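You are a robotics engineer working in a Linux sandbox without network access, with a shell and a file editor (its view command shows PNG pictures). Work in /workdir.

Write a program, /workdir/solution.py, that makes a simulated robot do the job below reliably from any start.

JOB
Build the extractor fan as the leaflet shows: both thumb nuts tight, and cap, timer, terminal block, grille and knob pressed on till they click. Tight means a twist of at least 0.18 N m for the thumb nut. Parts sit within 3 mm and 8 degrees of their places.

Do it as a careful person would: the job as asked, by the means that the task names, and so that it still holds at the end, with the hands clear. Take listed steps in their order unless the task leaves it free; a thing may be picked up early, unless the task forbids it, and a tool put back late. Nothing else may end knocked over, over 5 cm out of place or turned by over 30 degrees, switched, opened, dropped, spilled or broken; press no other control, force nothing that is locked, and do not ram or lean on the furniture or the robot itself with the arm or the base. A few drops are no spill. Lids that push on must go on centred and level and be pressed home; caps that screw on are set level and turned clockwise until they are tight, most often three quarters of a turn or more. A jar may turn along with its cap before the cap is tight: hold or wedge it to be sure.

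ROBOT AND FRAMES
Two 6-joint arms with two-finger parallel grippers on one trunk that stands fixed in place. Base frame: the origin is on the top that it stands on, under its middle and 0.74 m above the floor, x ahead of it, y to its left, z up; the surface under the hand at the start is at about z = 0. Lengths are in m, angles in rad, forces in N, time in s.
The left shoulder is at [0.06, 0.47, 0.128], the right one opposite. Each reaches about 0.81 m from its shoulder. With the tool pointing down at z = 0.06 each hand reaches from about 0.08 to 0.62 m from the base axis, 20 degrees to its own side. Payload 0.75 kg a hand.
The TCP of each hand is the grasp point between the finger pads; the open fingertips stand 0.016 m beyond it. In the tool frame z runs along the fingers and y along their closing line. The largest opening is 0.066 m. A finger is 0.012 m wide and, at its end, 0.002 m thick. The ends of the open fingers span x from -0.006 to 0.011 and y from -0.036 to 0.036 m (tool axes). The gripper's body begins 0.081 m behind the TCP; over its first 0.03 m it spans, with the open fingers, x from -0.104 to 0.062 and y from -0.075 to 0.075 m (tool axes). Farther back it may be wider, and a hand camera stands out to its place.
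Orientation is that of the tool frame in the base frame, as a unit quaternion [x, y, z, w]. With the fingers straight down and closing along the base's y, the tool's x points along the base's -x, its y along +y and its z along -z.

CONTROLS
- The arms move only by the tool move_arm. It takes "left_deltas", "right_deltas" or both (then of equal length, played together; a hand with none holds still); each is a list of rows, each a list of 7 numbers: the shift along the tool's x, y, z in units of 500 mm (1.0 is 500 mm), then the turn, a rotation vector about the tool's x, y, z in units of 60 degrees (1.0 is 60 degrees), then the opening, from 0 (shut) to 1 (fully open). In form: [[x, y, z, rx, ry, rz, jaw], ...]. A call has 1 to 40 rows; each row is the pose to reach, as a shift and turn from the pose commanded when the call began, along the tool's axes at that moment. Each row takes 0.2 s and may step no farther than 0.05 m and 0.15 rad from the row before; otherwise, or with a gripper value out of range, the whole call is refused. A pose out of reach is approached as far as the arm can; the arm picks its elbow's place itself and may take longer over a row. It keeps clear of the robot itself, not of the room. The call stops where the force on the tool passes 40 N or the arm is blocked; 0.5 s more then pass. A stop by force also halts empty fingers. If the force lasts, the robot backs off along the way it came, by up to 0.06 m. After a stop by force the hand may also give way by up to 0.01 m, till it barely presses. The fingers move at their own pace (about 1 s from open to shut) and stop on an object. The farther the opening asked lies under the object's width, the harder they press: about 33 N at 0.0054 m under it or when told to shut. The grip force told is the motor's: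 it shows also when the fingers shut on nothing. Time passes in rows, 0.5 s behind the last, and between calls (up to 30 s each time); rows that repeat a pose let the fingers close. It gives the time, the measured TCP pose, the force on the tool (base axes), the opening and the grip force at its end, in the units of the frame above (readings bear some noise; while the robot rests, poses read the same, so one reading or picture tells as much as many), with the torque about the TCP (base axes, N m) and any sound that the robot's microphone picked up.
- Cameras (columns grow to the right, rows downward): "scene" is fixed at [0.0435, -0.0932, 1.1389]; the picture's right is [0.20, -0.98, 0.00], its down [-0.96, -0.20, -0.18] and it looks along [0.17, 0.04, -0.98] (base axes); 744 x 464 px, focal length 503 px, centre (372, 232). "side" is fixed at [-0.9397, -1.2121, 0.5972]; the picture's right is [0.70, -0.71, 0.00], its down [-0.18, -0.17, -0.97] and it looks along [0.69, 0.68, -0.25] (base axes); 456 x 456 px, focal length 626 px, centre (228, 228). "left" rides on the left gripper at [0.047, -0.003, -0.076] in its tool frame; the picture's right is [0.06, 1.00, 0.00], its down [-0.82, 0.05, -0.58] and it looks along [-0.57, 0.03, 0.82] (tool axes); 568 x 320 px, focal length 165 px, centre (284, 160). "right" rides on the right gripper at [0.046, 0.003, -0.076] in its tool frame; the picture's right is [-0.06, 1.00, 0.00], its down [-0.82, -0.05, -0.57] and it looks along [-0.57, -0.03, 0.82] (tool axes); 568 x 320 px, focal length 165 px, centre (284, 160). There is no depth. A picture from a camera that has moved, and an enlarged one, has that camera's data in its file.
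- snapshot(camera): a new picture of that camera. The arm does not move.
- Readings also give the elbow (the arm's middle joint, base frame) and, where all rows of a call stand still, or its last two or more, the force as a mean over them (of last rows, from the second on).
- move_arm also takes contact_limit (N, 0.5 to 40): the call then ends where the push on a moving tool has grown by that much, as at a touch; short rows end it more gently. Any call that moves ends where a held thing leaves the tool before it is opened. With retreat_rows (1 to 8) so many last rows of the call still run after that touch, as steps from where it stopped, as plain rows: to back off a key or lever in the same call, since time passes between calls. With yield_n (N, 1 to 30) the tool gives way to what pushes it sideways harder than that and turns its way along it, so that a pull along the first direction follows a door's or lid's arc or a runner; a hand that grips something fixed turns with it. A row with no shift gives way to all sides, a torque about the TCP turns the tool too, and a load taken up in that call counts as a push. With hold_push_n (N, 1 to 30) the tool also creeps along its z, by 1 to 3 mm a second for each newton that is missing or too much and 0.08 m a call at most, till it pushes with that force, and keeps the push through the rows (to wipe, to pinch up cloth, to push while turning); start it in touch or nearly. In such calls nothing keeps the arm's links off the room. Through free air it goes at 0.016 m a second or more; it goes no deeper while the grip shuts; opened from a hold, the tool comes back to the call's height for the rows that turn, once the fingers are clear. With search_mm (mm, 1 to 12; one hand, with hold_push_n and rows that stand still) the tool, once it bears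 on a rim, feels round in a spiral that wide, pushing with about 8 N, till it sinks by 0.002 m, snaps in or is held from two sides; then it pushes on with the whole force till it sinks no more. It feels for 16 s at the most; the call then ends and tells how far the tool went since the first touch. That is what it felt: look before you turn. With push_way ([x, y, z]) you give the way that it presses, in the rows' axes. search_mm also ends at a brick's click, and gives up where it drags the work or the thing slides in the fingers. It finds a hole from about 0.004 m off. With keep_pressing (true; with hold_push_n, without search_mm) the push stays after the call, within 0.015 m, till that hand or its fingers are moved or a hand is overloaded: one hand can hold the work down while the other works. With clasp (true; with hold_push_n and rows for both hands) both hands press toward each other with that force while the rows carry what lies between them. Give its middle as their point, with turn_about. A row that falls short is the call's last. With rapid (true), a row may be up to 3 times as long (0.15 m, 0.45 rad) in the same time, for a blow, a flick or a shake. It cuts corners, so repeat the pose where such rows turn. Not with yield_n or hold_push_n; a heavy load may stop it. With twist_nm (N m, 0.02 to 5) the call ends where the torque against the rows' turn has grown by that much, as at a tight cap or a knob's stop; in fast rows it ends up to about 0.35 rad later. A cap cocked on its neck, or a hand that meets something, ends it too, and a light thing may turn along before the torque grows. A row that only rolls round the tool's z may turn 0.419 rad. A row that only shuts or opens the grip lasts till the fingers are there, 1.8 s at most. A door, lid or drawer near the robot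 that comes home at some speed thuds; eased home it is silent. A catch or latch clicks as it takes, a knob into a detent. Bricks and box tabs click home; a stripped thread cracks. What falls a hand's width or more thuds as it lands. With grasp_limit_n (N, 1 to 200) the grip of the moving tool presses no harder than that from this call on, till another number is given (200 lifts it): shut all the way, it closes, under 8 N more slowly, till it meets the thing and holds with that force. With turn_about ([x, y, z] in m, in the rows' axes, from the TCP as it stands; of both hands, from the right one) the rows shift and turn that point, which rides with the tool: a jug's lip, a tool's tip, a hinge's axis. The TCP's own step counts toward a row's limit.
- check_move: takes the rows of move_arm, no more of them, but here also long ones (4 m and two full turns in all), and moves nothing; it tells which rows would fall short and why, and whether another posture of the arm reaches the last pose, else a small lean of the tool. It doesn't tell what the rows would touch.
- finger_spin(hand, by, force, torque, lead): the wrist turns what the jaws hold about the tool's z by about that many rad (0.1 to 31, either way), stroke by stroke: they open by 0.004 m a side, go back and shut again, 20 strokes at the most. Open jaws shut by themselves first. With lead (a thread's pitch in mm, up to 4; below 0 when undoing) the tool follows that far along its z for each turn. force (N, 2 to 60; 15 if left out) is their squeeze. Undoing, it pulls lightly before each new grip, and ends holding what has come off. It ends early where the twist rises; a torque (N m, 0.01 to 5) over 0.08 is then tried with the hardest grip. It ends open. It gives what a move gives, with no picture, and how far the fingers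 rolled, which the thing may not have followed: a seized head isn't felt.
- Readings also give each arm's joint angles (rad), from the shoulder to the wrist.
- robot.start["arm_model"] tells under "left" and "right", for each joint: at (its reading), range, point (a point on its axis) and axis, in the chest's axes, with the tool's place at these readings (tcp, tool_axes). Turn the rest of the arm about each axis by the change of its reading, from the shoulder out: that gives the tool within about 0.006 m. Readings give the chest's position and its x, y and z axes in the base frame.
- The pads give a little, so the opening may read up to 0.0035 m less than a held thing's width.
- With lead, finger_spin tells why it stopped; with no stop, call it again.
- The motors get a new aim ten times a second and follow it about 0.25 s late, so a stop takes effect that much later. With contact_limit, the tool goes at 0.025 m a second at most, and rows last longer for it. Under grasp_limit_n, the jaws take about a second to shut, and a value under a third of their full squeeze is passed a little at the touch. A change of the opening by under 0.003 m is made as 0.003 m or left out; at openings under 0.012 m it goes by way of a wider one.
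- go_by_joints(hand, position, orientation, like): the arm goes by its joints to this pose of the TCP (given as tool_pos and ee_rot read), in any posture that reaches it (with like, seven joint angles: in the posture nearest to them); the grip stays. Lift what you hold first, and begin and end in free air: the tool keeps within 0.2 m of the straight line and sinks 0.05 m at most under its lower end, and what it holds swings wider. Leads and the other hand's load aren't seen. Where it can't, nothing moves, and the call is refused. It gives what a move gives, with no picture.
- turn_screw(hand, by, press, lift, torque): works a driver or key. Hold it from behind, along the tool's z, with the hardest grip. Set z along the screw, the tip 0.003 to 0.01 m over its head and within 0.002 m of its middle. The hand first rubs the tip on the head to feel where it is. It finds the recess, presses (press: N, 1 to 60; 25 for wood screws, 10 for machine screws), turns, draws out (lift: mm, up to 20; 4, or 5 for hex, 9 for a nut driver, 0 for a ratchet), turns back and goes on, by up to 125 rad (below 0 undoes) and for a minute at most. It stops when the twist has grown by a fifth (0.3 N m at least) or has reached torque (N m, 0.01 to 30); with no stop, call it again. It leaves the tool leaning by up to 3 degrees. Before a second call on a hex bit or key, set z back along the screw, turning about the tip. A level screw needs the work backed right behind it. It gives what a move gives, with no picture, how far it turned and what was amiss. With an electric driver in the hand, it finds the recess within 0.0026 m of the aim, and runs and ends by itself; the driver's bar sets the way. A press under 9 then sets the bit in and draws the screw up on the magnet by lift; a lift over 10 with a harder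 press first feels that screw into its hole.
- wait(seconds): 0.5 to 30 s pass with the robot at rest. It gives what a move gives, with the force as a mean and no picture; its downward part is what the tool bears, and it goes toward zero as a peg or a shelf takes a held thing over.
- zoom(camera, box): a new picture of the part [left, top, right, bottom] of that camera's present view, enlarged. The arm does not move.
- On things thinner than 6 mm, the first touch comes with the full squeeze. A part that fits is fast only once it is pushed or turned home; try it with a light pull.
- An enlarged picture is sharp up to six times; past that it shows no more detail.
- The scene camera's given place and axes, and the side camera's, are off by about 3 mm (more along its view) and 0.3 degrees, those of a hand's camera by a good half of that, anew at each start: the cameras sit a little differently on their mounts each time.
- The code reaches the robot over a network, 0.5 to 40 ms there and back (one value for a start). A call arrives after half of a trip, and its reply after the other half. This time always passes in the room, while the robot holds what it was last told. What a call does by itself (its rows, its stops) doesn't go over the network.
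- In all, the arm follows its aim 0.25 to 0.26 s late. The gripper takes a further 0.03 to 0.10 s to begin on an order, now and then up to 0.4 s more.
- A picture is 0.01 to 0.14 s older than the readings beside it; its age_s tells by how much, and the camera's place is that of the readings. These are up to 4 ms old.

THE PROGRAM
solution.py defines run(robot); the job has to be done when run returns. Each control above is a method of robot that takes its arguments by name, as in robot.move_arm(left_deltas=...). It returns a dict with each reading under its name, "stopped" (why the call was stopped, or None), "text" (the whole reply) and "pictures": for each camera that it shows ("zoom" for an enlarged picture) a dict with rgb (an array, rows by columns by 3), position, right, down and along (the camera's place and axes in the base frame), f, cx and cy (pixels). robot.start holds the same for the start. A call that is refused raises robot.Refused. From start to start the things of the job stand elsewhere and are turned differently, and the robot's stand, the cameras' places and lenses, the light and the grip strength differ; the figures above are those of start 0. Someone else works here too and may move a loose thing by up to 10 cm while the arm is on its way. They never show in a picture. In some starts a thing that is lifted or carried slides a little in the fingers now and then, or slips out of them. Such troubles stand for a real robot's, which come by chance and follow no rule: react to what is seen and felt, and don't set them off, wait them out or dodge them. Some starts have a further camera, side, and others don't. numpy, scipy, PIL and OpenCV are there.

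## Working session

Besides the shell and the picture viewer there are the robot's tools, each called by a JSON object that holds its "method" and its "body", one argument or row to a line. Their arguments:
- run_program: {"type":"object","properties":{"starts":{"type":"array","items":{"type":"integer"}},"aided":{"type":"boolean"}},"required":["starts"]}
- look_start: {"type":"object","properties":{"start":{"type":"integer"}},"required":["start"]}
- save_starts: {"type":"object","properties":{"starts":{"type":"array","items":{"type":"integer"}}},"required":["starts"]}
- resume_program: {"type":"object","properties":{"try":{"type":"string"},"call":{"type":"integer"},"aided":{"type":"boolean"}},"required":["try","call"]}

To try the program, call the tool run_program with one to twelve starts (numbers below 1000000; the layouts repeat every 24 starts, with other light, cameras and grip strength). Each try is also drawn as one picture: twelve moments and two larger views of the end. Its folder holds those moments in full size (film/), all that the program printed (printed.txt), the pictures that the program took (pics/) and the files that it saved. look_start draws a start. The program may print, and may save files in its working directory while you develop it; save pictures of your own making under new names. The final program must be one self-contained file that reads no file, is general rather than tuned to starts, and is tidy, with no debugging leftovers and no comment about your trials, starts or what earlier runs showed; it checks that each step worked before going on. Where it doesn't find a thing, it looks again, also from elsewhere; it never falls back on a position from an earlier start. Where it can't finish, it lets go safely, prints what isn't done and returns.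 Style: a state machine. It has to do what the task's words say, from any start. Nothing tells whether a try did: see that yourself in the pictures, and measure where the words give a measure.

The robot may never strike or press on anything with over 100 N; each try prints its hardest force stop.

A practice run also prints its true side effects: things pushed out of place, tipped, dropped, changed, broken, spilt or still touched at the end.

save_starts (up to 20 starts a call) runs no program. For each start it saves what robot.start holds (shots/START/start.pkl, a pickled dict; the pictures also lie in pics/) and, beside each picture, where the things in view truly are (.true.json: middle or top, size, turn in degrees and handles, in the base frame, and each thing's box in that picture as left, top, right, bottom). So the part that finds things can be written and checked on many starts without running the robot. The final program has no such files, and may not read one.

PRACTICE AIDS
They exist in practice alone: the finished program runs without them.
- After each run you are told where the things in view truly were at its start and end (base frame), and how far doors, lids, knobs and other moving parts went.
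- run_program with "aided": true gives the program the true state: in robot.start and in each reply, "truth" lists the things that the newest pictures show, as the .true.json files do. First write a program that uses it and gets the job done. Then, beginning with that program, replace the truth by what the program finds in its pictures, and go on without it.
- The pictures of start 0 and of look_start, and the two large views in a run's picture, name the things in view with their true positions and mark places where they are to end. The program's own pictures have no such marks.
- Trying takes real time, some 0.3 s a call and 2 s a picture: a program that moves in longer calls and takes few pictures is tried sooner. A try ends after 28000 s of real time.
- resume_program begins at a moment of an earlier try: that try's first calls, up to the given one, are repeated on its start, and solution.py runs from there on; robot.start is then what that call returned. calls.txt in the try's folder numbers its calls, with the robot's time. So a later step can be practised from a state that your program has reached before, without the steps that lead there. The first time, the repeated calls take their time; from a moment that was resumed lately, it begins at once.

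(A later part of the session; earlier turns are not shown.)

```bash
cd /workdir; cat src/g_job.py
```

```text
# ---------------------------------------------------------------- the job

PARKED = {'left': tool_pose([.36, .52, .2]), 'right': tool_pose([.36, -.47, .2])}
# Where the hands' cameras look for a part that the scene camera does not show.
LOOKOUTS = {'left': ((.3, .3), (.15, .25), (.35, .45), (.22, .08)), 'right': ((.28, -.15), (.12, -.15), (.25, 0))}
# Where a part is tried against its seat, in mm from where the seat is seen.
PROBES = ((0, 0), (0, 0), (0, .8), (0, 0), (.8, 0), (-.8, 0), (0, -.8), (0, 0))
TIGHT = .26                 # N m: the twist that a nut is given, well over the least that will do
SOFT_SQUEEZE = 9            # N
PATIENCE = 70               # states spent on one part before the job is given up


class Job(Bench):
    """The state machine: each state is a method that returns the next state."""

    def __init__(self, robot):
        super().__init__(robot)
        self.todo, self.calibrated = list(self.parts), []
        self.arm = self.eye = self.left                     # the arm at work, and the one whose camera guides it
        self.grip = self.opening = self.spot = None         # how the part is taken, and where it is set down
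        self.taken_from = self.held_at = self.held_width = None
        self.steps = self.presses = self.strokes = 0        # what has been spent on the present part

    @property
    def part(self):
        return self.todo[0]

    def other(self, arm):
        return self.right if arm is self.left else self.left

    def run(self, state):
        while state:
            self.steps += 1
            try:
                state = state() if self.steps <= PATIENCE else self.give_up()
            except (Trouble, self.robot.Refused) as trouble:
                print(f'{self.part.name if self.todo else "parking"}: {trouble}')
                state = self.recover if self.todo else self.finish

    # -- handling

    def load_of(self, arm):
        return self.part.corners(pose=self.part.local) if self.todo and self.part.host is arm else NO_LOAD

    def fly(self, arm, pose):
        """Go up, across and down."""
        load = self.load_of(arm)
        aloft = arm.drawn_in(self.cruising(arm.pose, load), .01)
        aloft = arm.pose if aloft is None else aloft
        if arm.astray:
            arm.travel(aloft, pace=.015)
            arm.regain_aim()
        way = [aloft, self.cruising(pose, load), pose]
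        arm.travel(*[b for a, b in zip([arm.pose] + way, way) if np.abs(a - b).max() > .002] or [pose])

    def park(self, *arms):
        for arm in arms:
            if np.abs(arm.pose - PARKED[arm.side]).max() > .05:
                self.fly(arm, PARKED[arm.side])

    def engage(self, arm):
        """Put this arm to work, and the other out of its way."""
        self.arm = self.eye = arm
        self.park(self.other(arm))
        return arm

    def take_up(self, arm, part, tool, opening):
        """Come down over a part, look once more, grip it and lift it a little."""
        grip, above = inv(part.pose) @ tool, max(.04, part.size[2] - part.pinch[2] + .01)
        arm.jaw = opening
        self.fly(arm, raised(tool, above))
        self.measure(arm, part, ON_TABLE)
        if norm((part.pose @ grip - tool)[:3, 3]) > .004:
            arm.travel(raised(part.pose @ grip, above))
        arm.settle(raised(part.pose @ grip, .007), .002)
        arm.settle(part.pose @ grip, MM)
        arm.grip(0, SOFT_SQUEEZE if part.soft else 200)
        width = part.width_along(grip[:3, 1])
        if not max(width - (.02 if part.soft else .005), .001) < arm.opening < width + .0035:
            raise Trouble('the fingers did not close on it')
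        self.taken_from, self.held_at, self.held_width = part.pose, apply(grip, PADS), arm.opening
        part.put(part.pose, arm)
        arm.travel(raised(arm.pose, .028), pace=.01)
        self.check_load(arm, part)

    def check_load(self, arm, part):
        self.measure_load(arm, part)
        if norm(apply(part.local, self.held_at) - PADS) > .008:
            raise Trouble('it has slid in the fingers')

    def carry_over(self, arm, part, pose):
        """Bring the held part high over this pose, and see how it has come through."""
        self.fly(arm, self.cruising(pose @ inv(part.local), self.load_of(arm)))
        self.check_load(arm, part)

    def released(self, arm, part):
        """The opening that lets a part go."""
        return FULL_OPENING if part.soft else min(arm.opening + .01, FULL_OPENING)

    def let_go(self, arm, part):
        arm.relax()
        arm.grip(self.released(arm, part))
        arm.travel(raised(arm.pose, .045), pace=.01)

    def set_down(self, arm, part, pose):
        """From above, lower the held part to this pose: by sight if it shows in the fingers, else by touch."""
        arm.travel(raised(pose @ inv(part.local), .028))
        try:
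            self.measure_load(arm, part)
        except Trouble:
            arm.lower_to_touch(.028)
        else:
            arm.settle(raised(pose @ inv(part.local), .002), .002)
            arm.push(max(part.pose[2, 3] - pose[2, 3], 0), 1.5)
        part.put(frame(pose[:3, :3], [*part.pose[:2, 3], pose[2, 3]]))
        self.let_go(arm, part)

    def put_back(self):
        """Return what is still held to where it was taken from, and open the hands."""
        arm, part = self.arm, self.part
        if part.host is arm:
            arm.take(self.robot.wait(seconds=1.))
            if arm.opening > max(.7 * self.held_width, .001):
                self.park(self.other(arm))
                self.fly(arm, raised(self.taken_from @ inv(part.local), .028))
                self.set_down(arm, part, self.taken_from)
            else:
                part.lose()
        for arm in self.arms:
            if arm.jaw == 0:
                arm.relax()
                arm.grip(self.released(arm, part))

    # -- the states: getting ready

    def survey(self):
        """With the arms out of the way, see where everything is."""
        self.park(*self.arms)
        self.take_stock(self.scene_view())
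        if self.plate.known and self.left not in self.calibrated:
            return self.learn_left
        if self.part is not self.plate and self.right not in self.calibrated:
            return self.learn_right
        if not self.part.known:
            return self.sweep
        return self.place_plate if self.part is self.plate else self.inspect

    def sweep(self):
        """Look for the part with the hands' cameras."""
        for arm in sorted(self.arms, key=lambda arm: len(arm.shunned)):
            self.engage(arm).jaw = FULL_OPENING
            for x, y in LOOKOUTS[arm.side]:
                cost, pose = self.viewpoint(arm, np.array([x, y, 0]), .17, leans=(0,))
                if cost < np.inf:
                    self.fly(arm, pose)
                    if self.find(arm.look(), self.part):
                        return self.survey if self.part is self.plate else self.inspect
        self.part.ruled_out = []
        raise Trouble('it is not in sight')

    def learn_left(self):
        seen_at = self.plate.pose
        self.calibrate(self.engage(self.left), (.015, .015, 1e-5, 1e-5, 1e-5, .02))
        self.park(self.left)
        self.correct_scene(seen_at)
        self.calibrated.append(self.left)
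        return self.survey

    def learn_right(self):
        self.calibrate(self.engage(self.right), [1e-5] * 6)
        self.calibrated.append(self.right)
        return self.survey

    def place_plate(self):
        """Bring the back plate to where both arms reach all of it."""
        arm, plate, goal = self.engage(self.left), self.plate, self.building_site()
        grips = [hand_at(plate.pinch, yaw * DEG) for yaw in (86, 266)]
        grip = min(grips, key=lambda g: max(abs(arm.joints_for(pose @ g)[5]) for pose in (plate.pose, goal)))
        self.take_up(arm, plate, plate.pose @ grip, .018)
        grip, start = inv(plate.local), upright(self.taken_from[:3, 3], yaw_of(plate.pose))
        over = upright(goal[:3, 3], yaw_of(start))
        swing = (arm.joints_for(goal @ grip) - arm.joints_for(over @ grip))[5]
        swing += wrapped(yaw_of(goal) - yaw_of(over) - swing)
        way = [*np.linspace(start, over, 6), *(over @ upright((0, 0, 0), a) for a in np.linspace(0, swing, 19)[1:])]
        swept = np.vstack([apply(pose, plate.footprint(.003)) for pose in way])
        height = next((h for h in (.028, .05, .07) if self.crowding(swept + (h - .01) * UP, plate) < np.inf), .11)
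        arm.travel(*[raised(pose, height) @ grip for pose in (start, over)], pace=.02)
        arm.travel(*[raised(pose, height) @ grip for pose in way[11::6]])
        self.set_down(arm, plate, goal)
        self.measure(arm, plate, ON_TABLE)
        return self.done

    # -- the states: fetching a part

    def inspect(self):
        """Take a close look at the part; where it could lie in two ways, look from a second side."""
        part, distance = self.part, .06 + self.part.size[0] / 2
        cost, pose, arm = easiest_first([(cost + 10 * (arm.sign * part.middle[1] > .1), pose, arm) for arm in self.arms
                                         for cost, pose in [self.viewpoint(arm, part.middle, distance)]])[0]
        if cost == np.inf:
            raise Trouble('it is out of reach')
        self.engage(arm).jaw = FULL_OPENING
        self.fly(arm, pose)
        if part.fast or self.strokes:
            return self.check
        part.put(part.pose)
        views = [arm.look(part.corners(.025))]
        fits, guesses = self.identify(views, part)
        if len(fits) > 1 and fits[1][0] > fits[0][0] - .15:
            yaws = bearing(pose[:3, 1]) + np.array([-30, 0, 30, 150, 180, 210]) * DEG
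            self.fly(arm, self.viewpoint(arm, part.middle, distance, yaws, (25, 45))[1])
            fits, _ = self.identify(views + [arm.look(part.corners(.025))], part, guesses)
        if not fits or fits[0][0] < SEEN:
            part.ruled_out.append(part.pose[:3, 3])
            part.lose()
            raise Trouble('it is not where it was seen')
        part.put(fits[0][1])
        if part.on_seat():
            return self.check
        return self.find_top if part.sides == 2 else self.plan

    def find_top(self):
        """Tell a block's top from its foot; if it lies, by the end that is the easier to see."""
        arm, part = self.arm, self.part
        flip = frame(np.diag([1, -1, -1]), part.size * UP)
        if not stands(part):
            ends, before_top = [], np.outer(part.size[2] + np.arange(.003, .02, .003), UP)
            for pose in (part.pose, part.pose @ flip):
                cost, tool = self.viewpoint(arm, part.middle, .07, [bearing(-pose[:3, 2])], (20, 35))
                ends.append((cost + min(self.crowding(apply(pose, before_top), part), 10), tool, pose))
            _, tool, pose = easiest_first(ends)[0]
            part.put(pose)
            self.fly(arm, tool)
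        if not self.top_is_marked(arm, part):
            part.put(part.pose @ flip)
        return self.plan

    def plan(self):
        """Choose the arm and the grip: straight to the seat if that can be, else by way of a free spot."""
        part = self.part
        way = stands(part) and self.way_to_seat(part, self.arms)
        if way:
            self.arm, self.grip, self.opening, self.spot = *way, None
            return self.pick
        as_it_is = [np.eye(3) if stands(part) else part.pose[:3, :3]]
        tipping = [] if stands(part) else [(tipped_faces(part), TIPPING_LEANS)]
        choices = tipping + [(as_it_is, (0,)), (as_it_is, (25, -25, 40, 52))]
        for (faces, leans), arm in itertools.product(choices, self.arms):
            attitudes = [turn_z(yaw * DEG) @ face for yaw in range(0, 360, 30) for face in faces]
            way = self.way_to_spot(arm, part, attitudes, leans)
            if way:
                self.arm, self.grip, self.opening, self.spot = way
                return self.pick
        raise Trouble('there is no way to take it')

    def pick(self):
        self.take_up(self.engage(self.arm), self.part, self.part.pose @ self.grip, self.opening)
        return self.mount if self.spot is None else self.relay

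    def relay(self):
        """Set the part down where it can be taken better."""
        self.carry_over(self.arm, self.part, self.spot)
        self.set_down(self.arm, self.part, self.spot)
        return self.inspect

    # -- the states: fitting a part

    def choose_seat(self):
        grip = raised(inv(self.part.local), .003)
        cost, seat = self.easiest_seat(self.arm, self.part, grip, self.released(self.arm, self.part), .02)
        if cost == np.inf:
            raise Trouble('it sits badly in the fingers')
        return seat

    def mount(self):
        """Bring the part over its seat and feel it in. The hood hides its seat from the hand that holds it."""
        arm, part = self.arm, self.part
        eye = self.eye = self.other(arm) if part is self.hood else arm
        if eye is not arm:
            eye.jaw = FULL_OPENING
            self.fly(eye, hand_at(self.plate.middle, eye.sign * np.pi / 2, 45 * DEG) @ frame(None, (-.03, 0, -.17)))
            self.measure(eye, self.plate, ON_TABLE)
        self.carry_over(arm, part, part.on.pose @ self.choose_seat())
        self.measure(eye, self.plate, ON_TABLE)
        seat, arm.sounds = self.choose_seat(), ''
        for probe in PROBES:
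            arm.travel(raised(part.on.pose @ seat @ inv(part.local), part.entry + .016), pace=.015)
            if eye is arm:
                self.measure(arm, self.plate, ON_TABLE)
                self.check_load(arm, part)
            else:
                self.measure(eye, part, ASKEW)
            if self.feel_in(arm, part, part.on.pose @ seat, probe):
                break
        else:
            raise Trouble('it does not go in')
        try:
            arm.push_to_click(24 * part.clicks)
        finally:
            part.put(part.on.pose @ seat if part.soft else part.pose, part.on)
            part.fast = part.clicks and 'snap' in arm.sounds
        self.let_go(arm, part)
        return self.check

    def feel_in(self, arm, part, goal, probe):
        """Lower the held part gently toward its seat at goal; tells whether it has gone in."""
        tool = moved(goal, np.r_[probe, 0, 0, 0, 0] * MM) @ inv(part.local)
        arm.settle(raised(tool, part.entry + .0025))
        arm.push(max((arm.pose - tool)[2, 3] - part.entry + .0035, 0), 2)
        height = (part.pose - goal)[2, 3]
        if height > part.entry - .0022:
            return False
        if part.soft:
            arm.rise_to(tool[2, 3] + part.short)
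            return True
        arm.push(max(height - part.short, 0), 2)
        *aside, height = (part.pose - goal)[:3, 3]
        return part.clicks or norm(aside) < .004 and height < max(.6 * part.entry, part.short + .002)

    def check(self):
        """See how the part sits, and what it still needs."""
        part = self.part
        if part is self.hood:
            part.put(part.pose)
        else:
            self.measure(self.eye, self.plate, ON_TABLE)
        self.measure(self.eye, part, ASKEW)
        part.put(part.pose, part.on)
        home = part.on_seat() and abs((part.local[:3, 3] - part.seat)[2]) < .0025
        if not (home and part.fast):
            if part in self.nuts and (self.strokes or part.on_seat()):
                return self.steady
            if part.clicks and part.on_seat() and self.presses < 2:
                return self.press
        if home or part.fast:
            part.put(part.on.pose @ upright([*part.local[:2, 3], part.seat[2]], yaw_of(part.local)), part.on)
            return self.done
        part.put(part.pose)
        self.presses = 0
        return self.plan

    def press(self):
        """Press the part home with the shut fingertips."""
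        part = self.part
        poses = [tool_pose(apply(part.pose, part.size * UP), yaw * DEG, lean * DEG) @ frame(None, -TIP)
                 for yaw in range(0, 360, 30) for lean in (0, 15)]
        _, pose, arm = easiest_first([(self.cost(arm, raised(pose, .004), 0.), pose, arm)
                                      for pose in poses for arm in self.arms])[0]
        self.engage(arm)
        self.presses += 1
        arm.jaw, arm.sounds = 0, ''
        self.fly(arm, raised(pose, .02))
        arm.settle(raised(pose, .003), MM)
        arm.push(.003 + max((part.local[:3, 3] - part.seat)[2], 0), 2)
        part.fast |= arm.push_to_click(28)
        arm.relax()
        arm.jaw = min(part.width + .01, FULL_OPENING)
        arm.travel(raised(arm.pose, .045), pace=.01)
        return self.check

    def steady(self):
        """With the other hand, hold the fan down, so that it cannot turn along with the nut."""
        arm = next((arm for arm in (self.arm, *self.arms) if self.screwing_poses(arm)), None)
        pose = arm and self.steadying_pose(self.other(arm))
        if pose is None:
            raise Trouble('the hands cannot both reach the fan')
        if arm is not self.arm:
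            self.engage(arm)
        helper = self.other(arm)
        arm.jaw, helper.jaw = self.part.width + .01, 0
        self.fly(arm, raised(self.screwing_poses(arm)[0], .045))
        self.fly(helper, raised(pose, .02))
        helper.settle(raised(pose, .003), .003)
        helper.push(.005, 6)
        return self.tighten

    def steadying_pose(self, helper):
        """Where shut fingers can bear on the hood, clear of the hand that rolls round over the nut; or None."""
        stud, ways = self.part.middle, []
        top = list(itertools.product(np.linspace(-.085, .085, 8), np.linspace(-.065, .065, 6), [.066]))
        for spot, yaw, lean in itertools.product(apply(self.hood.pose, top), range(0, 360, 15), (20, 35, 50)):
            pose = tool_pose(spot, yaw * DEG, lean * DEG) @ frame(None, -TIP)
            if norm(spot - stud) > .1 and helper.reaches(pose):
                x, y, z = (apply(pose, hand_points(0.)) - stud).T
                gap = (np.hypot(x, y) - np.interp(z, (.04, .06, .085), (.055, .09, .125))).min()
                if gap > .012:
                    ways.append((self.cost(helper, raised(pose, .008), 0.) - 40 * min(gap, .04), pose))
        return next((pose for cost, pose in easiest_first(ways) if cost < np.inf), None)

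    def screwing_poses(self, arm):
        """The poses of the hand over the nut, first the one from which it can roll farthest clockwise."""
        point = apply(self.part.pose, self.part.pinch) + PADS[2] * UP
        poses = [tool_pose(point, yaw * DEG) for yaw in range(0, 360, 10)]
        return sorted((pose for pose in poses if arm.reaches(pose, .1) and arm.reaches(raised(pose, .045))),
                      key=lambda pose: arm.sign * arm.joints_for(pose)[5])

    def tighten(self):
        """Screw the nut down, stroke by stroke, until it takes the twist that is asked for."""
        arm, nut, idle, torques = self.arm, self.part, [], [0., 0.]
        axes = self.screwing_poses(arm)[0][:3, :3]
        for _ in range(14):
            arm.travel(frame(axes, apply(nut.pose, nut.pinch) + .045 * UP))
            self.measure(arm, self.plate, ON_TABLE)
            self.measure(arm, nut, ON_TABLE)
            if not arm.settle(frame(axes, apply(nut.pose, nut.pinch) + PADS[2] * UP)):
                continue
            arm.grip(0)
            if abs(arm.opening - nut.width) > .004:
                raise Trouble('the fingers did not close on it')
            self.strokes += 1
            loose = (nut.local[:3, 3] - nut.seat)[2] > .0022
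            while arm.sign * arm.joints[5] < 2.7 and np.mean(torques[-2:]) < TIGHT:
                step = 1.9 if loose else np.clip(3.5 * (TIGHT - max(torques[-2:])), .12, 1)
                torque = arm.twist(min(step, 2.8 - arm.sign * arm.joints[5]))
                idle += [torque] * int(loose)
                torques.append(torque - np.median(idle or [.07]))
            nut.fast = bool(np.mean(torques[-2:]) >= TIGHT)
            self.let_go(arm, nut)
            if nut.fast:
                return self.check
        raise Trouble('it does not get tight')

    # -- the states: going on, and ending

    def done(self):
        part = self.todo.pop(0)
        print(f'{part.name}: in place')
        if part in self.nuts:
            self.merge_into_hood(part)
        self.steps = self.presses = self.strokes = 0
        for arm in self.arms:
            arm.shunned, arm.barred = [], []
        return self.survey if self.todo else self.finish

    def recover(self):
        """After a setback, begin that step anew, in another posture if there is a choice."""
        for arm in self.arms:
            if arm.astray or arm in (self.arm, self.eye):
                arm.shunned.append(arm.bound_for)
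        self.part.upset = True
        self.put_back()
        return self.survey

    def give_up(self):
        for step in (self.put_back, self.finish) if self.todo else ():
            with contextlib.suppress(Trouble, self.robot.Refused):
                step()
        print('Not done:', ', '.join(part.name for part in self.todo) or 'parking the arms')

    def finish(self):
        self.park(*self.arms)


def run(robot):
    job = Job(robot)
    job.run(job.survey)
```

```bash
cd /workdir; cat src/f_bench.py
```

```text
# ---------------------------------------------------------------- the bench: seeing and planning

HEADROOM = .025             # a hand and its load cross the table this far above the tallest thing
ELBOW_ROOM = .008           # nearer than this, a thing counts as in the way
ON_TABLE = (.005, .005, .002, .003, .003, .05)      # doubts about a pose: shifts and turns
IN_HAND = (.003, .003, .003, .006, .006, .03)
ASKEW = (.004, .004, .004, .05, .05, .05)
RIM = .009                  # a fallen part may lie this high, across the rim of a socket or a tray
SEEN = .4                   # the least share of its edges by which a hand's camera knows a part
ALIKE = .1                  # the least likeness of its colour
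# Where the hand looks at the back plate from, to calibrate itself: yaw, lean, height, distance.
CALIBRATION_VIEWS = ((0, 10, .2, .06), (55, 0, .17, .02), (130, 0, .16, .02), (55, 25, .16, .1),
                     (0, -20, .15, -.04), (-55, 20, .16, .09), (-130, 0, .16, .02), (-15, 30, .15, .12))
TIPPING_LEANS = (-40, -35, -30, 50, 55, 60)         # leans of a grip that can tip a part by a quarter turn
STEEP = -.45                # the fingers point down at least this much
SPOTS = np.array(list(itertools.product(np.arange(.1, .47, .02), np.arange(-.3, .53, .02), [0.])))
RING = np.array([turn_z(k * np.pi / 24)[:, 0] for k in range(48)])
NO_LOAD = np.zeros((0, 3))


def bearing(vector):
    return np.arctan2(vector[1], vector[0])


def easiest_first(ways):
    return sorted(ways, key=lambda way: way[0])


def stands(part):
    return tilt_of(part.pose) < 30 * DEG


def tipped_faces(part):
    """The attitudes into which to tip a fallen part: onto its foot or, if it is on its head, onto a side."""
    return [QUARTER_X, QUARTER_Y, QUARTER_X.T, QUARTER_Y.T] if part.pose[2, 2] < -.5 else [np.eye(3)]


def can_set_down(part, grip, opening, axes):
    """Whether a hand with this grip can rest the part in this attitude without touching the ground itself."""
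    tool = part.resting(0 * UP, axes) @ grip
    return tool[2, 2] < STEEP and apply(tool, hand_points(round(opening, 3)))[:, 2].min() > .0007


class Bench:
    """The arms and the things before them."""

    def __init__(self, robot):
        self.robot = robot
        self.arms = self.left, self.right = Arm(robot, 'left'), Arm(robot, 'right')
        self.parts, self.trays, self.fixed = fan_parts(), trays(), surroundings()
        self.plate, self.hood, self.nuts = self.parts[0], self.parts[7], self.parts[8:10]
        self.scene, self.scene_fix = View(robot.start['pictures']['scene']), np.eye(4)

    def things(self, *skip):
        return [p for p in self.parts + self.trays if p.known and p not in skip]

    def neighbours(self, part):
        """The shapes and poses of the parts that may hide some of this one."""
        return [(p.shape, p.pose) for p in self.things(part, *self.trays)
                if norm(p.middle - part.middle) < (norm(p.size) + norm(part.size)) / 2 + .03]

    def floor_under(self, points, *skip):
        """These points, set on what lies there: the table, a tray, or the fan."""
        flat, eye = np.reshape(points, (-1, 3)) * [1, 1, 0], 50 * UP
        for part in self.things(*skip):
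            if part in (self.plate, self.hood, *self.trays) or isinstance(part.host, Part):
                local = apply(inv(part.pose), flat) * [1, 1, 0]
                over = (np.abs(local) < part.size / 2).all(1)
                height = part.pose[2, 3] + eye[2] * (1 - part.shape.cast(eye, local[over] - eye)[0])
                flat[over, 2] = np.maximum(flat[over, 2], height)
        return flat.reshape(np.shape(points))

    def floor_of(self, part):
        """The spot that a part rests on."""
        if part in self.trays or part is self.plate:
            return part.middle * [1, 1, 0]
        heights = self.floor_under(part.middle + .008 * RING, part)[:, 2]
        return np.array([*part.middle[:2], np.median(heights)])

    def face_of(self, part):
        """The part by which this one is seen: the hood stands for the back plate that it covers."""
        return self.hood if part is self.plate and self.hood.host is part else part

    def merge_into_hood(self, nut):
        """From now on see a tight nut as a mark of the hood: it shows better than the hood's white edges."""
        add_nut(self.hood.shape, *(nut.seat - self.hood.seat) / MM)
        nut.local = None

    def put_by_face(self, part, pose):
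        face = self.face_of(part)
        part.put(pose if face is part else pose @ inv(face.local), part.host)

    # -- seeing

    def scene_view(self):
        view = photograph(self.robot, 'scene', self.scene, FIELD[[0, 0, -1, -1], [0, -1, 0, -1]])
        view.pose = self.scene_fix @ view.told
        for hull in self.left.hulls() + self.right.hulls():
            view.cover(hull)
        return view

    def take_stock(self, view):
        """Check that each loose thing is still at its place, and look for those that are not."""
        loose = [self.hood, *self.trays] + sorted(self.parts[:7] + self.parts[8:], key=lambda p: -p.size[:2].prod())
        missing = [p for p in loose if p.host is None and not (p.known and self.still_there(view, p))]
        if self.plate in missing and self.plate.known:
            missing.remove(self.plate)
            self.find(view, self.plate)
        for part in missing:
            part.local = None
        for part in self.things(*self.trays):
            view.cover(apply(part.pose, part.shape.points))
        for part in missing:
            if self.find(view, part) and part not in self.trays:
                view.cover(apply(self.face_of(part).pose, self.face_of(part).shape.points))

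    def still_there(self, view, part):
        if part in self.trays:
            return True
        face = self.face_of(part)
        pose, score, _ = fit([view], face.shape, face.pose, ON_TABLE, (4, 3, 2.5), self.neighbours(face))
        return score > .42 and norm(between(face.pose, pose)[:2]) < .007

    def find(self, view, part):
        """Look for a part all over a picture; tells whether it seems to be there."""
        face, view.tint = self.face_of(part), tint_of(view)
        ground = FIELD + .002 * UP
        if part.size[0] < .1:
            ground[..., 2] = cv2.medianBlur(self.floor_under(FIELD)[..., 2].astype('f4'), 5)
        taken = part.ruled_out + [apply(nut.on.pose, nut.seat) for nut in self.nuts if nut.fast]
        for score, pose in search(view, face, ground):
            if score > .15 and all(norm((pose[:3, 3] - spot)[:2]) > .015 for spot in taken):
                self.put_by_face(part, pose)
                part.put(part.resting(self.floor_of(part), part.pose[:3, :3]))
                return True
        return False

    def identify(self, views, part, guesses=()):
        """Fit a loose part to close views in each way that it may rest, also askew or on its seat.

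        Returns the fits that differ, as (score, pose) with the best first, and all poses tried."""
        others, guesses = self.neighbours(part), list(guesses)
        for rise in (0, RIM) if part.upset else (0,):
            guesses += [pose for _, pose in recognise(views[-1], part, self.floor_of(part) + rise * UP, .012, others)]
        tries = [(pose, ON_TABLE, 0) for pose in guesses] + [(part.pose, ASKEW, .12)]
        seat = part.on.pose @ upright(part.seat + part.entry / 3 * UP)
        if norm((seat - part.pose)[:2, 3]) < .02:
            tries.append((seat, ASKEW, 0))
        results, fits = [], []
        for guess, doubt, penalty in tries:
            pose, score, _ = fit(views, part.shape, guess, doubt, others=others)
            if colour_match(views[-1], part, pose) > ALIKE:
                results.append((score - penalty, pose))
        for score, pose in best_first(results):
            if all(np.abs(np.abs(pose[2, :3]) - np.abs(other[2, :3])).max() > .5 for _, other in fits):
                fits.append((score, pose))
        return fits, guesses

    def measure(self, arm, part, doubt, view=None):
        """Refine a part's pose with a hand's camera; what is mounted on it follows."""
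        face = self.face_of(part)
        view = view or arm.look(face.corners(.008))
        others, pose = self.neighbours(face), face.pose
        best = fit([view], face.shape, pose, doubt, others=others)
        if best[1] < .6:
            reach = .012 * view.focal / norm(view.pose[:3, 3] - face.middle)
            guess = shifted_in(view, pose, best_shift(view, face.shape, pose, reach, others)[1])
            second = fit([view], face.shape, guess, doubt, others=others, prior=pose)
            best = second if second[1] > best[1] + .05 else best
        if best[1] < SEEN:
            raise Trouble(f'the {face.name} is not where it was')
        self.put_by_face(part, best[0])

    def measure_load(self, arm, part):
        """See how a part sits in the fingers: it may have slid in them, or swung about the pads."""
        view = arm.look(part.corners(.014))
        pose, pads, closing = part.pose, apply(arm.pose, PADS), arm.pose[:3, 1]
        shape = part.shape
        if part.soft:
            shape = Squashed(shape, closing @ pose[:3, :3], np.clip(arm.opening / part.width, .5, 1))
        swing = np.r_[np.cross(closing, pose[:3, 3] - pads), closing]
        slid = np.c_[np.diag(IN_HAND), .1 * swing]
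        reach = .008 * view.focal / norm(view.pose[:3, 3] - pads)
        steady, score, _ = fit([view], shape, pose, IN_HAND)
        fits = [(score, .05, steady)]
        for sinkings in ((0,), (.008, .016, .024)):
            guesses = [raised(frame(turn(closing * angle), pads) @ frame(None, -pads) @ pose, -sinking)
                       for angle in np.arange(-4, 5) * .07 for sinking in sinkings]
            for _, shift, guess in best_first([(*best_shift(view, shape, g, reach), g) for g in guesses])[:3]:
                found, score, _ = fit([view], shape, shifted_in(view, guess, shift), slid, prior=guess)
                change = between(pose, found)
                fits.append((score, -.8 * abs(change[3:] @ closing) - 5 * abs(change[2]), found))
            if max(score + odds for score, odds, _ in fits) > .55:
                break
        # A pose that hides many of the part's edges explains less of the picture.
        shown = np.array([len(Edges(view, shape, found)) + 1 for *_, found in fits])
        _, score, found = best_first([(odds + (score - SEEN) * share, score, found)
                                      for (score, odds, found), share in zip(fits, np.minimum(shown / shown[0], 1))])[0]
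        if score < SEEN:
            raise Trouble('it is not in the fingers as it was')
        part.put(found, arm)

    def calibrate(self, arm, doubt):
        """Look at the back plate from all round, to learn where the hand truly is."""
        plate, rough, sightings = self.plate, self.plate.pose, []
        ahead, arm.flaws = bearing(rough[:3, 3] - arm.shoulder), 0 * arm.flaws
        for yaw, lean, height, back in CALIBRATION_VIEWS:
            yaw = ahead + yaw * DEG
            point = rough[:3, 3] + height * UP - back * turn_z(yaw)[:, 0]
            poses = [tool_pose(point - pull * turn_z(ahead)[:, 0], yaw, lean * DEG) for pull in np.arange(0, .2, .02)]
            arm.travel(next((pose for pose in poses if arm.reaches(raised(pose, .02), .05)), poses[-1]))
            view, pose = arm.look(plate.corners(.01)), plate.pose
            if len(sightings) < 3:
                guesses = [moved(pose, np.array([0, 0, rise, 0, 0, spin]))
                           for rise in (-.012, 0, .012) for spin in np.arange(-2, 3) * .05]
                _, shift, pose = max(((*best_shift(view, plate.shape, guess, 30 if sightings else 50), guess)
                                      for guess in guesses), key=lambda result: result[0])
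                pose = shifted_in(view, pose, shift)
            pose, score, covariance = fit([view], plate.shape, pose, [.02] * 3 + [.1] * 3, (8, 6, 4, 2.5, 2.5))
            if score > .42:
                weight = inv(np.linalg.cholesky(covariance + np.diag(np.repeat([.0003, .0025], 3) ** 2)))
                sightings.append((view.joints, inv(view.pose) @ pose, weight))
                pose, misfits = arm.calibrate(sightings, rough, doubt)
                plate.put(pose)
        while len(sightings) >= 5 and misfits.max() > 4:
            del sightings[misfits.argmax()]
            pose, misfits = arm.calibrate(sightings, rough, doubt)
            plate.put(pose)
        if len(sightings) < 5:
            raise Trouble(f'the {arm.side} hand could not calibrate itself on the back plate')

    def correct_scene(self, seen_at):
        """Set the scene camera right by the back plate, which it saw at seen_at and whose true pose is known now."""
        view, plate = self.scene_view(), self.plate
        pose, score, _ = fit([view], plate.shape, seen_at, (.02, .02, .015, .001, .001, .02), (6, 4, 3, 2.5, 2.5))
        if score < .3 or norm(view.project(pose[:3, 3]) - view.project(seen_at[:3, 3])) > 4:
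            raise Trouble('it has been moved')
        self.scene_fix = plate.pose @ inv(pose) @ self.scene_fix
        for part in self.things(plate):
            part.local = None

    def top_is_marked(self, arm, part):
        """Whether the block's face at its top bears the screws or dots of its true top."""
        view = arm.look(part.corners(.008))
        self.measure(arm, part, ON_TABLE, view)
        long_side = np.eye(3)[part.size[:2].argmax()]
        marks = apply(part.pose, part.size * UP + np.outer(part.marks, long_side))
        gap = part.pose[:3, :3] @ (part.size * long_side) / 7
        before, at, after = (tone(view.sample(view.project(marks + k * gap), 1.))[:, 1:] for k in (-1, 0, 1))
        contrast = np.minimum(norm(at - before, axis=1), norm(at - after, axis=1)) - norm(after - before, axis=1)
        return contrast.max() > .18

    # -- planning

    def crowding(self, points, *skip):
        """How close these points come to things; infinite where they touch."""
        distances = np.array([np.minimum(points[:, 2], ELBOW_ROOM)] + [
            part.distances(points, ELBOW_ROOM) for part in [self.fixed, *self.things(*skip)]])
        return np.square(1 - distances / ELBOW_ROOM).sum() if distances.min() > .0007 else np.inf

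    def cruising(self, pose, load=NO_LOAD):
        """The pose raised until the hand and its load (points in the tool's frame) pass over everything."""
        tops = [p.pose[2, 3] + p.size[2] for p in self.things() if not isinstance(p.host, Arm)]
        lowest = (np.vstack([hand_points(FULL_OPENING), load]) @ pose[2, :3]).min() + pose[2, 3]
        return raised(pose, max(max([.08, *tops]) + HEADROOM - lowest, 0))

    def cost(self, arm, pose, opening, *skip, load=NO_LOAD, margin=.15):
        """How awkward a pose of the hand is; infinite where it can't be had."""
        strain = arm.strain(pose, margin)
        if strain == np.inf or not (arm.clears_mast(pose) and arm.reaches(self.cruising(pose, load), margin)):
            return np.inf
        return strain + self.crowding(apply(pose, hand_points(round(opening, 3))), *skip)

    def building_site(self):
        """A free place for the back plate, with the hood's box toward the robot."""
        plate, wanted = self.plate, np.array([.275, .095, 0])
        offsets = itertools.product(np.arange(-4, 5) * .01, np.arange(-5, 6) * .01, [0])
        for offset in sorted(offsets, key=norm):
            pose = upright(wanted + offset, np.pi)
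            studs = [self.cruising(hand_at(apply(pose, nut.seat))) for nut in self.nuts]
            if (all(self.left.reaches(raised(stud, .01), .1) for stud in studs)
                    and self.crowding(apply(pose, plate.footprint(.01) + .009 * UP), plate) == 0):
                return pose
        raise Trouble('there is no room for it')

    def viewpoint(self, arm, point, distance, yaws=np.arange(0, 360, 30) * DEG, leans=(0, 25, 45, -20)):
        """The cost and the pose of the easiest view of a point."""
        poses = [hand_at(point, yaw, lean * DEG) @ frame(None, (-.015, 0, -distance))
                 for yaw in yaws for lean in leans]
        return easiest_first([(self.cost(arm, pose, FULL_OPENING), pose) for pose in poses])[0]

    def grips(self, arm, part, leans):
        """The ways to take a part: (cost, tool pose in the part's frame, opening), the easiest first."""
        pose, ways = part.pose, []
        point = apply(pose, part.pinch)
        if not stands(part):
            point = apply(pose, min(part.pinch[2], part.size[2] / 2 + .002) * UP)
            point[2] = max(point[2], self.floor_of(part)[2] + .0115)
        if part.sides:
            flat = [k for k in range(1 if part.sides == 1 else 3) if abs(pose[2, k]) < .5]
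            yaws = [bearing(pose[:3, k]) + side * np.pi / 2 for k in flat for side in (1, -1)]
        elif stands(part):
            yaws = np.arange(0, 360, 15) * DEG
        else:
            yaws = [bearing(side * pose[:3, 2]) for side in (1, -1)]
        for yaw, lean in itertools.product(yaws, leans):
            tool = hand_at(point, yaw, lean * DEG)
            width = part.width_along(tool[:3, 1] @ pose[:3, :3])
            if arm.drawn_in(self.cruising(tool, apply(inv(tool), part.corners())), .15) is None:
                continue
            for gap, rise, penalty in ((.006, 0, 0), (.003, 0, 3), (.004, .004, 6)):
                opening = min(width + 2 * gap, FULL_OPENING)
                cost = self.cost(arm, raised(tool, rise), opening) + penalty
                if cost < np.inf:
                    ways.append((cost, inv(pose) @ raised(tool, rise), opening))
                    break
        return easiest_first(ways)

    def easiest_seat(self, arm, part, grip, opening, margin=.15):
        """The cost and the pose, on the part that takes it, of the easiest way round to mount a part."""
        step, load = 360 // part.sides if part.sides else 15, part.corners(pose=inv(grip))
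        seats, base = [upright(part.seat, yaw * DEG) for yaw in range(0, 360, step)], raised(part.on.pose, part.short)
        return easiest_first([(self.cost(arm, base @ seat @ grip, opening, part, load=load, margin=margin), seat)
                              for seat in seats])[0]

    def way_to_seat(self, part, arms):
        """The easiest way to take a standing part straight to its seat: (arm, grip, opening) or None."""
        lean_sets = [[0]] if part.short else [[0], [20, -20, 25, -25, 30, -30]]
        for leans, arm in itertools.product(lean_sets, arms):
            ways, seat_costs = [], {}
            for cost, grip, opening in self.grips(arm, part, leans):
                kind = grip.tobytes() if part.sides else round(grip[2, 0], 2)
                if kind not in seat_costs:
                    seat_costs[kind] = self.easiest_seat(arm, part, grip, opening)[0]
                ways.append((cost + seat_costs[kind], grip, opening))
            if ways and easiest_first(ways)[0][0] < np.inf:
                return arm, *easiest_first(ways)[0][1:]
        return None

    def leads_on(self, part, pose):
        """Whether the left hand could mount the part from this pose, or at least tip it."""
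        before = part.pose
        part.put(pose)
        if stands(part):
            good = self.way_to_seat(part, [self.left]) is not None
        else:
            good = any(cost < 9 and can_set_down(part, grip, opening, face)
                       for cost, grip, opening in self.grips(self.left, part, TIPPING_LEANS)
                       for face in tipped_faces(part))
        part.put(before)
        return good

    def free_spots(self, part):
        """Places on the table or a tray, handy for the left arm, with room for a part."""
        radius = norm(np.sort(part.size)[1:]) / 2 if part.sides or not stands(part) else part.size[0] / 2
        around = np.vstack([RING * r for r in np.arange(radius + .02, 0, -.008)]) + .009 * UP
        span = norm((SPOTS - self.left.shoulder)[:, :2], axis=1)
        floors = self.floor_under(SPOTS[(span > .27) & (span < .53), None] + (radius + .012) * RING[::6], part)
        level = floors[(np.ptp(floors[..., 2], axis=1) < MM) & (floors[:, 0, 2] < .005)].mean(1)
        return [spot for spot in level if self.crowding(around + spot, part) < 1]

    def way_to_spot(self, arm, part, attitudes, leans):
        """The easiest way to set a part down in one of these attitudes, so that it can go on from there.

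        Returns (arm, grip, opening, pose) or None."""
        grips = [(cost, grip, opening, [axes for axes in attitudes if can_set_down(part, grip, opening, axes)])
                 for cost, grip, opening in self.grips(arm, part, leans)]
        grips, ways = [way for way in grips if way[3]][:4], []
        for spot, (cost, grip, opening, turns) in itertools.product(self.free_spots(part) if grips else [], grips):
            effort = cost + 2 * norm(spot - part.middle)
            poses = (part.resting(spot, axes) for axes in turns)
            ways += [(effort + arm.strain(pose @ grip), grip, opening, pose) for pose in poses]
        ways = [(least + self.cost(arm, pose @ grip, opening, part) - arm.strain(pose @ grip), grip, opening, pose)
                for least, grip, opening, pose in easiest_first(ways)[:1200] if least < np.inf]
        return next(((arm, grip, opening, pose) for cost, grip, opening, pose in easiest_first(ways)[:60]
                     if cost < np.inf and self.leads_on(part, pose)), None)
```

```bash
cd /workdir; cat src/e_parts.py
```

```text
# ---------------------------------------------------------------- what is known of the things

QUARTER_X, QUARTER_Y = turn([np.pi / 2, 0, 0]), turn([0, np.pi / 2, 0])


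class Part:
    """A thing, and where it is: on the table, in a hand or on another part (sizes are given in mm).

    pinch, width: the point at which it is gripped, and how wide it is there.
    on, seat: the part that takes it, and its place on that part.
    entry: how far above its seat it meets its socket or shaft.
    short: how far above its seat the fingers let it go.
    sides: in how many turns about its height it looks alike (0: it is round).
    marks: where a block's top bears a screw or a dot, along its long side."""

    def __init__(self, name, shape, colour, size, pinch, width=None, on=None, seat=(0, 0, 0), entry=0, short=0,
                 sides=0, marks=(), clicks=False, soft=False):
        self.name, self.shape, self.colour, self.size = name, shape, colour, np.array(size) * MM
        self.pinch, self.width = np.array(pinch) * MM, (width or size[0]) * MM
        self.on, self.seat, self.entry, self.short = on, np.array(seat) * MM, entry * MM, short * MM
        self.sides, self.marks, self.clicks, self.soft = sides, np.array(marks) * MM, clicks, soft
        self.host, self.local = None, None
        self.fast = False       # it has clicked home, or is screwed tight
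        self.upset = False      # something has gone wrong with it, so it may have fallen over
        self.ruled_out = []     # places where it seemed to be, but was not

    @property
    def pose(self):
        return self.local if self.host is None else self.host.pose @ self.local

    @property
    def known(self):
        return self.local is not None and getattr(self.host, 'known', True)

    def put(self, pose, host=None):
        self.host, self.local = host, pose if host is None else inv(host.pose) @ pose

    def lose(self):
        self.host = self.local = None
        self.upset = True

    @property
    def middle(self):
        return apply(self.pose, self.size * UP / 2)

    def corners(self, margin=0., pose=None):
        signs = np.array(list(itertools.product((-1, 1), repeat=3)))
        return apply(self.pose if pose is None else pose, signs * (self.size / 2 + margin) + self.size * UP / 2)

    def footprint(self, margin):
        """Points all over the ground that it covers, in its own frame."""
        x, y = (np.linspace(-half, half, int(half / .005)) for half in self.size[:2] / 2 + margin)
        return np.array(list(itertools.product(x, y, [0.])))

    def width_along(self, way):
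        """How wide it is between fingers that close this way, given in its own frame."""
        return self.size[np.abs(way).argmax()] if self.sides == 2 else self.width

    def on_seat(self):
        """Whether it has entered its socket or shaft, if not all the way."""
        local = inv(self.on.pose) @ self.pose
        *aside, height = local[:3, 3] - self.seat
        turned = abs(wrapped(yaw_of(local) * self.sides)) / max(self.sides, 1)
        return norm(aside) < .0025 and max(tilt_of(local), turned) < 7 * DEG and height < self.entry

    def distances(self, points, limit):
        """How far these points are from the part, up to limit."""
        local = apply(inv(self.pose), points)
        near = (np.abs(local - self.size * UP / 2) < self.size / 2 + limit).all(1)
        distances = np.full(len(points), limit)
        if near.any():
            distances[near] = np.minimum(self.shape.distance(local[near]), limit)
        return distances

    def resting(self, spot, axes):
        """The pose in which it rests on this spot, turned as these axes tell."""
        middle = spot + np.abs(axes[2]) @ self.size / 2 * UP
        return frame(axes, middle - axes[:, 2] * self.size[2] / 2)

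    def attitudes(self):
        """The turns in which to look for it, in a list for each face that it may rest on."""
        if not self.sides:
            lying = [turn_z(yaw * DEG) @ QUARTER_X for yaw in range(0, 360, 20)]
            return [[np.eye(3)], lying] if self.upset and self.size[0] < .06 else [[np.eye(3)]]
        leans = [np.eye(3), QUARTER_X, QUARTER_Y] if self.sides == 2 else [np.eye(3)]
        step = 15 if self.sides == 2 else 5
        return [[turn_z(yaw * DEG) @ lean for yaw in range(0, 360 // self.sides, step)] for lean in leans]


def fan_parts():
    """The fan's parts, in the leaflet's order."""
    plate = Part('back plate', plate_shape(), (144, 140, 128), (200, 160, 80), (28.3, -1, 26), 3, sides=1)
    motor = Part('motor', motor_shape(), (210, 202, 180), (42, 42, 51), (0, 0, 16),
                 on=plate, seat=(*AXIS, 6), entry=7.1)
    impeller = Part('impeller', impeller_shape(), (63, 62, 58), (92, 92, 19), (0, 0, 11), 26,
                    on=motor, seat=(0, 0, 24), entry=27)
    cap = Part('cap', cap_shape(), (206, 72, 62), (20, 20, 14), (0, 0, 8.5),
               on=motor, seat=(0, 0, 42.5), entry=8.5, clicks=True)
    terminal = Part('terminal block', terminal_shape(), (220, 125, 50), (24, 16, 28), (0, 0, 19),
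                    on=plate, seat=(66, -33, 6), entry=8.1, sides=2, marks=(-6.8, 0, 6.8), clicks=True)
    capacitor = Part('capacitor', capacitor_shape(), (220, 213, 193), (22, 22, 38), (0, 0, 26),
                     on=plate, seat=(66, -2, 6), entry=10.2)
    timer = Part('timer', timer_shape(), (75, 120, 189), (26, 40, 32), (0, 0, 21),
                 on=plate, seat=(66, 43, 6), entry=8.8, sides=2, marks=(-9, 9), clicks=True)
    hood = Part('hood', hood_shape(), (240, 235, 215), (200, 160, 85), (52, 0, 72.5), 35.5,
                on=plate, seat=(0, 0, 6), entry=15, sides=1)
    nuts = [Part('thumb nut', add_nut(Shape(.5)), (75, 73, 68), (27, 27, 15), (0, 0, 10),
                 on=plate, seat=(*stud, 68), entry=12, short=5.5) for stud in STUDS]
    pad = Part('filter pad', pad_shape(), (80, 107, 151), (58, 58, 18), (0, 0, 13),
               on=hood, seat=(*AXIS, 60), entry=9, short=6, soft=True)
    knob = Part('knob', knob_shape(), (75, 168, 148), (22, 22, 14), (0, 0, 8.5),
                on=hood, seat=(*KNOB_SHAFT, 76), entry=9, clicks=True)
    grille = Part('grille', grille_shape(), (225, 220, 200), (76, 76, 35.5), (0, 0, 29.5), 29,
                  on=hood, seat=(*AXIS, 62), entry=7, clicks=True)
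    return [plate, motor, impeller, cap, terminal, capacitor, timer, hood, *nuts, pad, knob, grille]


def trays():
    return [Part(name, tray_shape(length, colour), colour, (length, 250, 12), (0, 0, 4), sides=sides)
            for name, length, colour, sides in (('green tray', 250, (101, 144, 104), 4),
                                                ('blue tray', 290, (100, 140, 180), 1))]


def surroundings():
    """The robot's own feet and mast, and the far end of the table, where the leaflet leans."""
    shape = Shape().lathe([(48, 0), (48, 40), (32, 40), (32, 600), (0, 600)], DARK, outlined=False)
    for y in (-470, 470):
        shape.lathe([(105, 0), (105, 30), (100, 30), (100, 190), (0, 190)], DARK, 60, y, outlined=False)
    for step in range(6):
        shape.box(720 + 30 * step, 0, 400, 1200, 0, 45 * (step + 1), DARK, edges='')
    part = Part('surroundings', shape, DARK, (2000, 2000, 600), (0, 0, 0))
    part.put(np.eye(4))
    return part


# ---------------------------------------------------------------- finding things

TABLE = (200, 185, 150)
CELL = .002
FIELD = np.stack(np.meshgrid(np.arange(.03, .55, CELL), np.arange(-.42, .62, CELL), 0., indexing='ij'), -1)[:, :, 0]
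# How likely a part is at each place: less so toward the leaflet, whose print looks like parts, and not in the mast.
PLAUSIBLE = np.interp(FIELD[..., 0], (.47, .52), (1, .15)) * (norm(FIELD, axis=2) > .06)


def tone(rgb):
    """Brightness and two colour ratios, all as logarithms."""
    log = np.log(np.asarray(rgb, 'f4') + 15)
    return np.stack([log.mean(-1), log[..., 0] - log[..., 1], log[..., 2] - log[..., 1]], -1)


def likeness(tones, colour):
    wanted = tone(colour)
    spread = .05 + .22 * norm(wanted[1:])
    return np.exp(-.5 * np.square((tones - wanted) / [.45, spread, spread]).sum(-1))


def tint_of(view):
    """What the light and the camera add to each tone, judged by the table's top."""
    tones = tone(view.rgb[::4, ::4]).reshape(-1, 3) - tone(TABLE)
    table = tones[(np.abs(tones) < [.45, .12, .15]).all(1)]
    return np.median(table, 0) if len(table) > 200 else np.zeros(3)


def colour_match(view, part, pose):
    """How like the part's colour the picture is where the part would show."""
    corners = view.project(apply(pose, part.shape.points[::7]))
    inside = corners.mean(0) + np.vstack([share * (corners - corners.mean(0)) for share in (.3, .5, .7)])
    return np.percentile(likeness(tone(view.sample(inside, .7)) - tint_of(view), part.colour), 75)


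def likely_spots(view, part, ground, count):
    """Where on the ground the picture shows a patch of the part's size and colour: (score, spot)."""
    sizes = np.sort(part.size)[1:] if part.sides == 2 else part.size[:2]
    inner = min(sizes) / 2 - .003
    outer = (norm(sizes) if part.sides else sizes[0]) / 2 + .003
    pixels = view.project(ground + (part.pinch[2] + .005) * UP)
    rgb = view.sample(pixels, .7)
    seen = view.shows(pixels.reshape(-1, 2)).reshape(rgb.shape[:2])
    alike = (likeness(tone(rgb) - view.tint, part.colour) * seen).astype('f4')
    disc = cv2.getStructuringElement(cv2.MORPH_ELLIPSE, (2 * int(inner / CELL) + 1,) * 2)
    fill = cv2.filter2D(alike, -1, disc / disc.sum(), borderType=cv2.BORDER_CONSTANT)
    steps = []
    for way in (turn_z(k * np.pi / 6)[:2, 0] / CELL for k in range(12)):
        a, b = (np.roll(rgb, np.round(way * radius).astype(int), (0, 1)) for radius in (inner, outer))
        step = np.abs(a - b).sum(-1) / ((a + b).sum(-1) / 2 + 180)
        steps.append(step / (step + .06))
    score, spots = PLAUSIBLE * fill * np.sort(steps, 0)[:7].mean(0) ** 2, []
    for _ in range(count):
        cell = np.unravel_index(score.argmax(), score.shape)
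        spots.append((score[cell], ground[cell]))
        score[norm(FIELD - FIELD[cell], axis=2) < outer] = 0
    return [(score, spot) for score, spot in spots if score > max(.015, .25 * spots[0][0])]


def recognise(view, part, spot, reach, others=()):
    """Fits of the part within about reach of this spot, one for each face that it may rest on.

    Returns a list of (score, pose), the best first."""
    pixels, fits = reach * view.focal / norm(view.pose[:3, 3] - spot), []
    for turns in part.attitudes():
        guesses = []
        for axes in turns:
            pose = part.resting(spot, axes)
            score, shift = best_shift(view, part.shape, pose, pixels, others)
            height = spot[2] + part.size[2] / 2
            pixel = view.project([*spot[:2], height])
            change = view.at_height(pixel + shift, height) - view.at_height(pixel, height)
            guesses.append((score, frame(axes, pose[:3, 3] + change)))
        tries = [fit([view], part.shape, pose, (.01, .01, .002, .002, .002, .2), (8, 6, 4, 3, 2.5, 2.5), others)
                 for _, pose in best_first(guesses)[:2 if part.sides == 2 else 4]]
        fits.append(best_first([(score, pose) for pose, score, _ in tries])[0])
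    return best_first(fits)


def search(view, part, ground, others=()):
    """The places where the picture may show the part: (score, pose), the best first."""
    count, reach = (2, .06) if part.size[0] > .1 else (5, .008)
    found = []
    for patch, spot in likely_spots(view, part, ground, count):
        score, pose = recognise(view, part, spot, reach, others)[0]
        found.append((score * np.sqrt(patch), pose))
    return best_first(found)


def best_first(results):
    return sorted(results, key=lambda result: -result[0])
```

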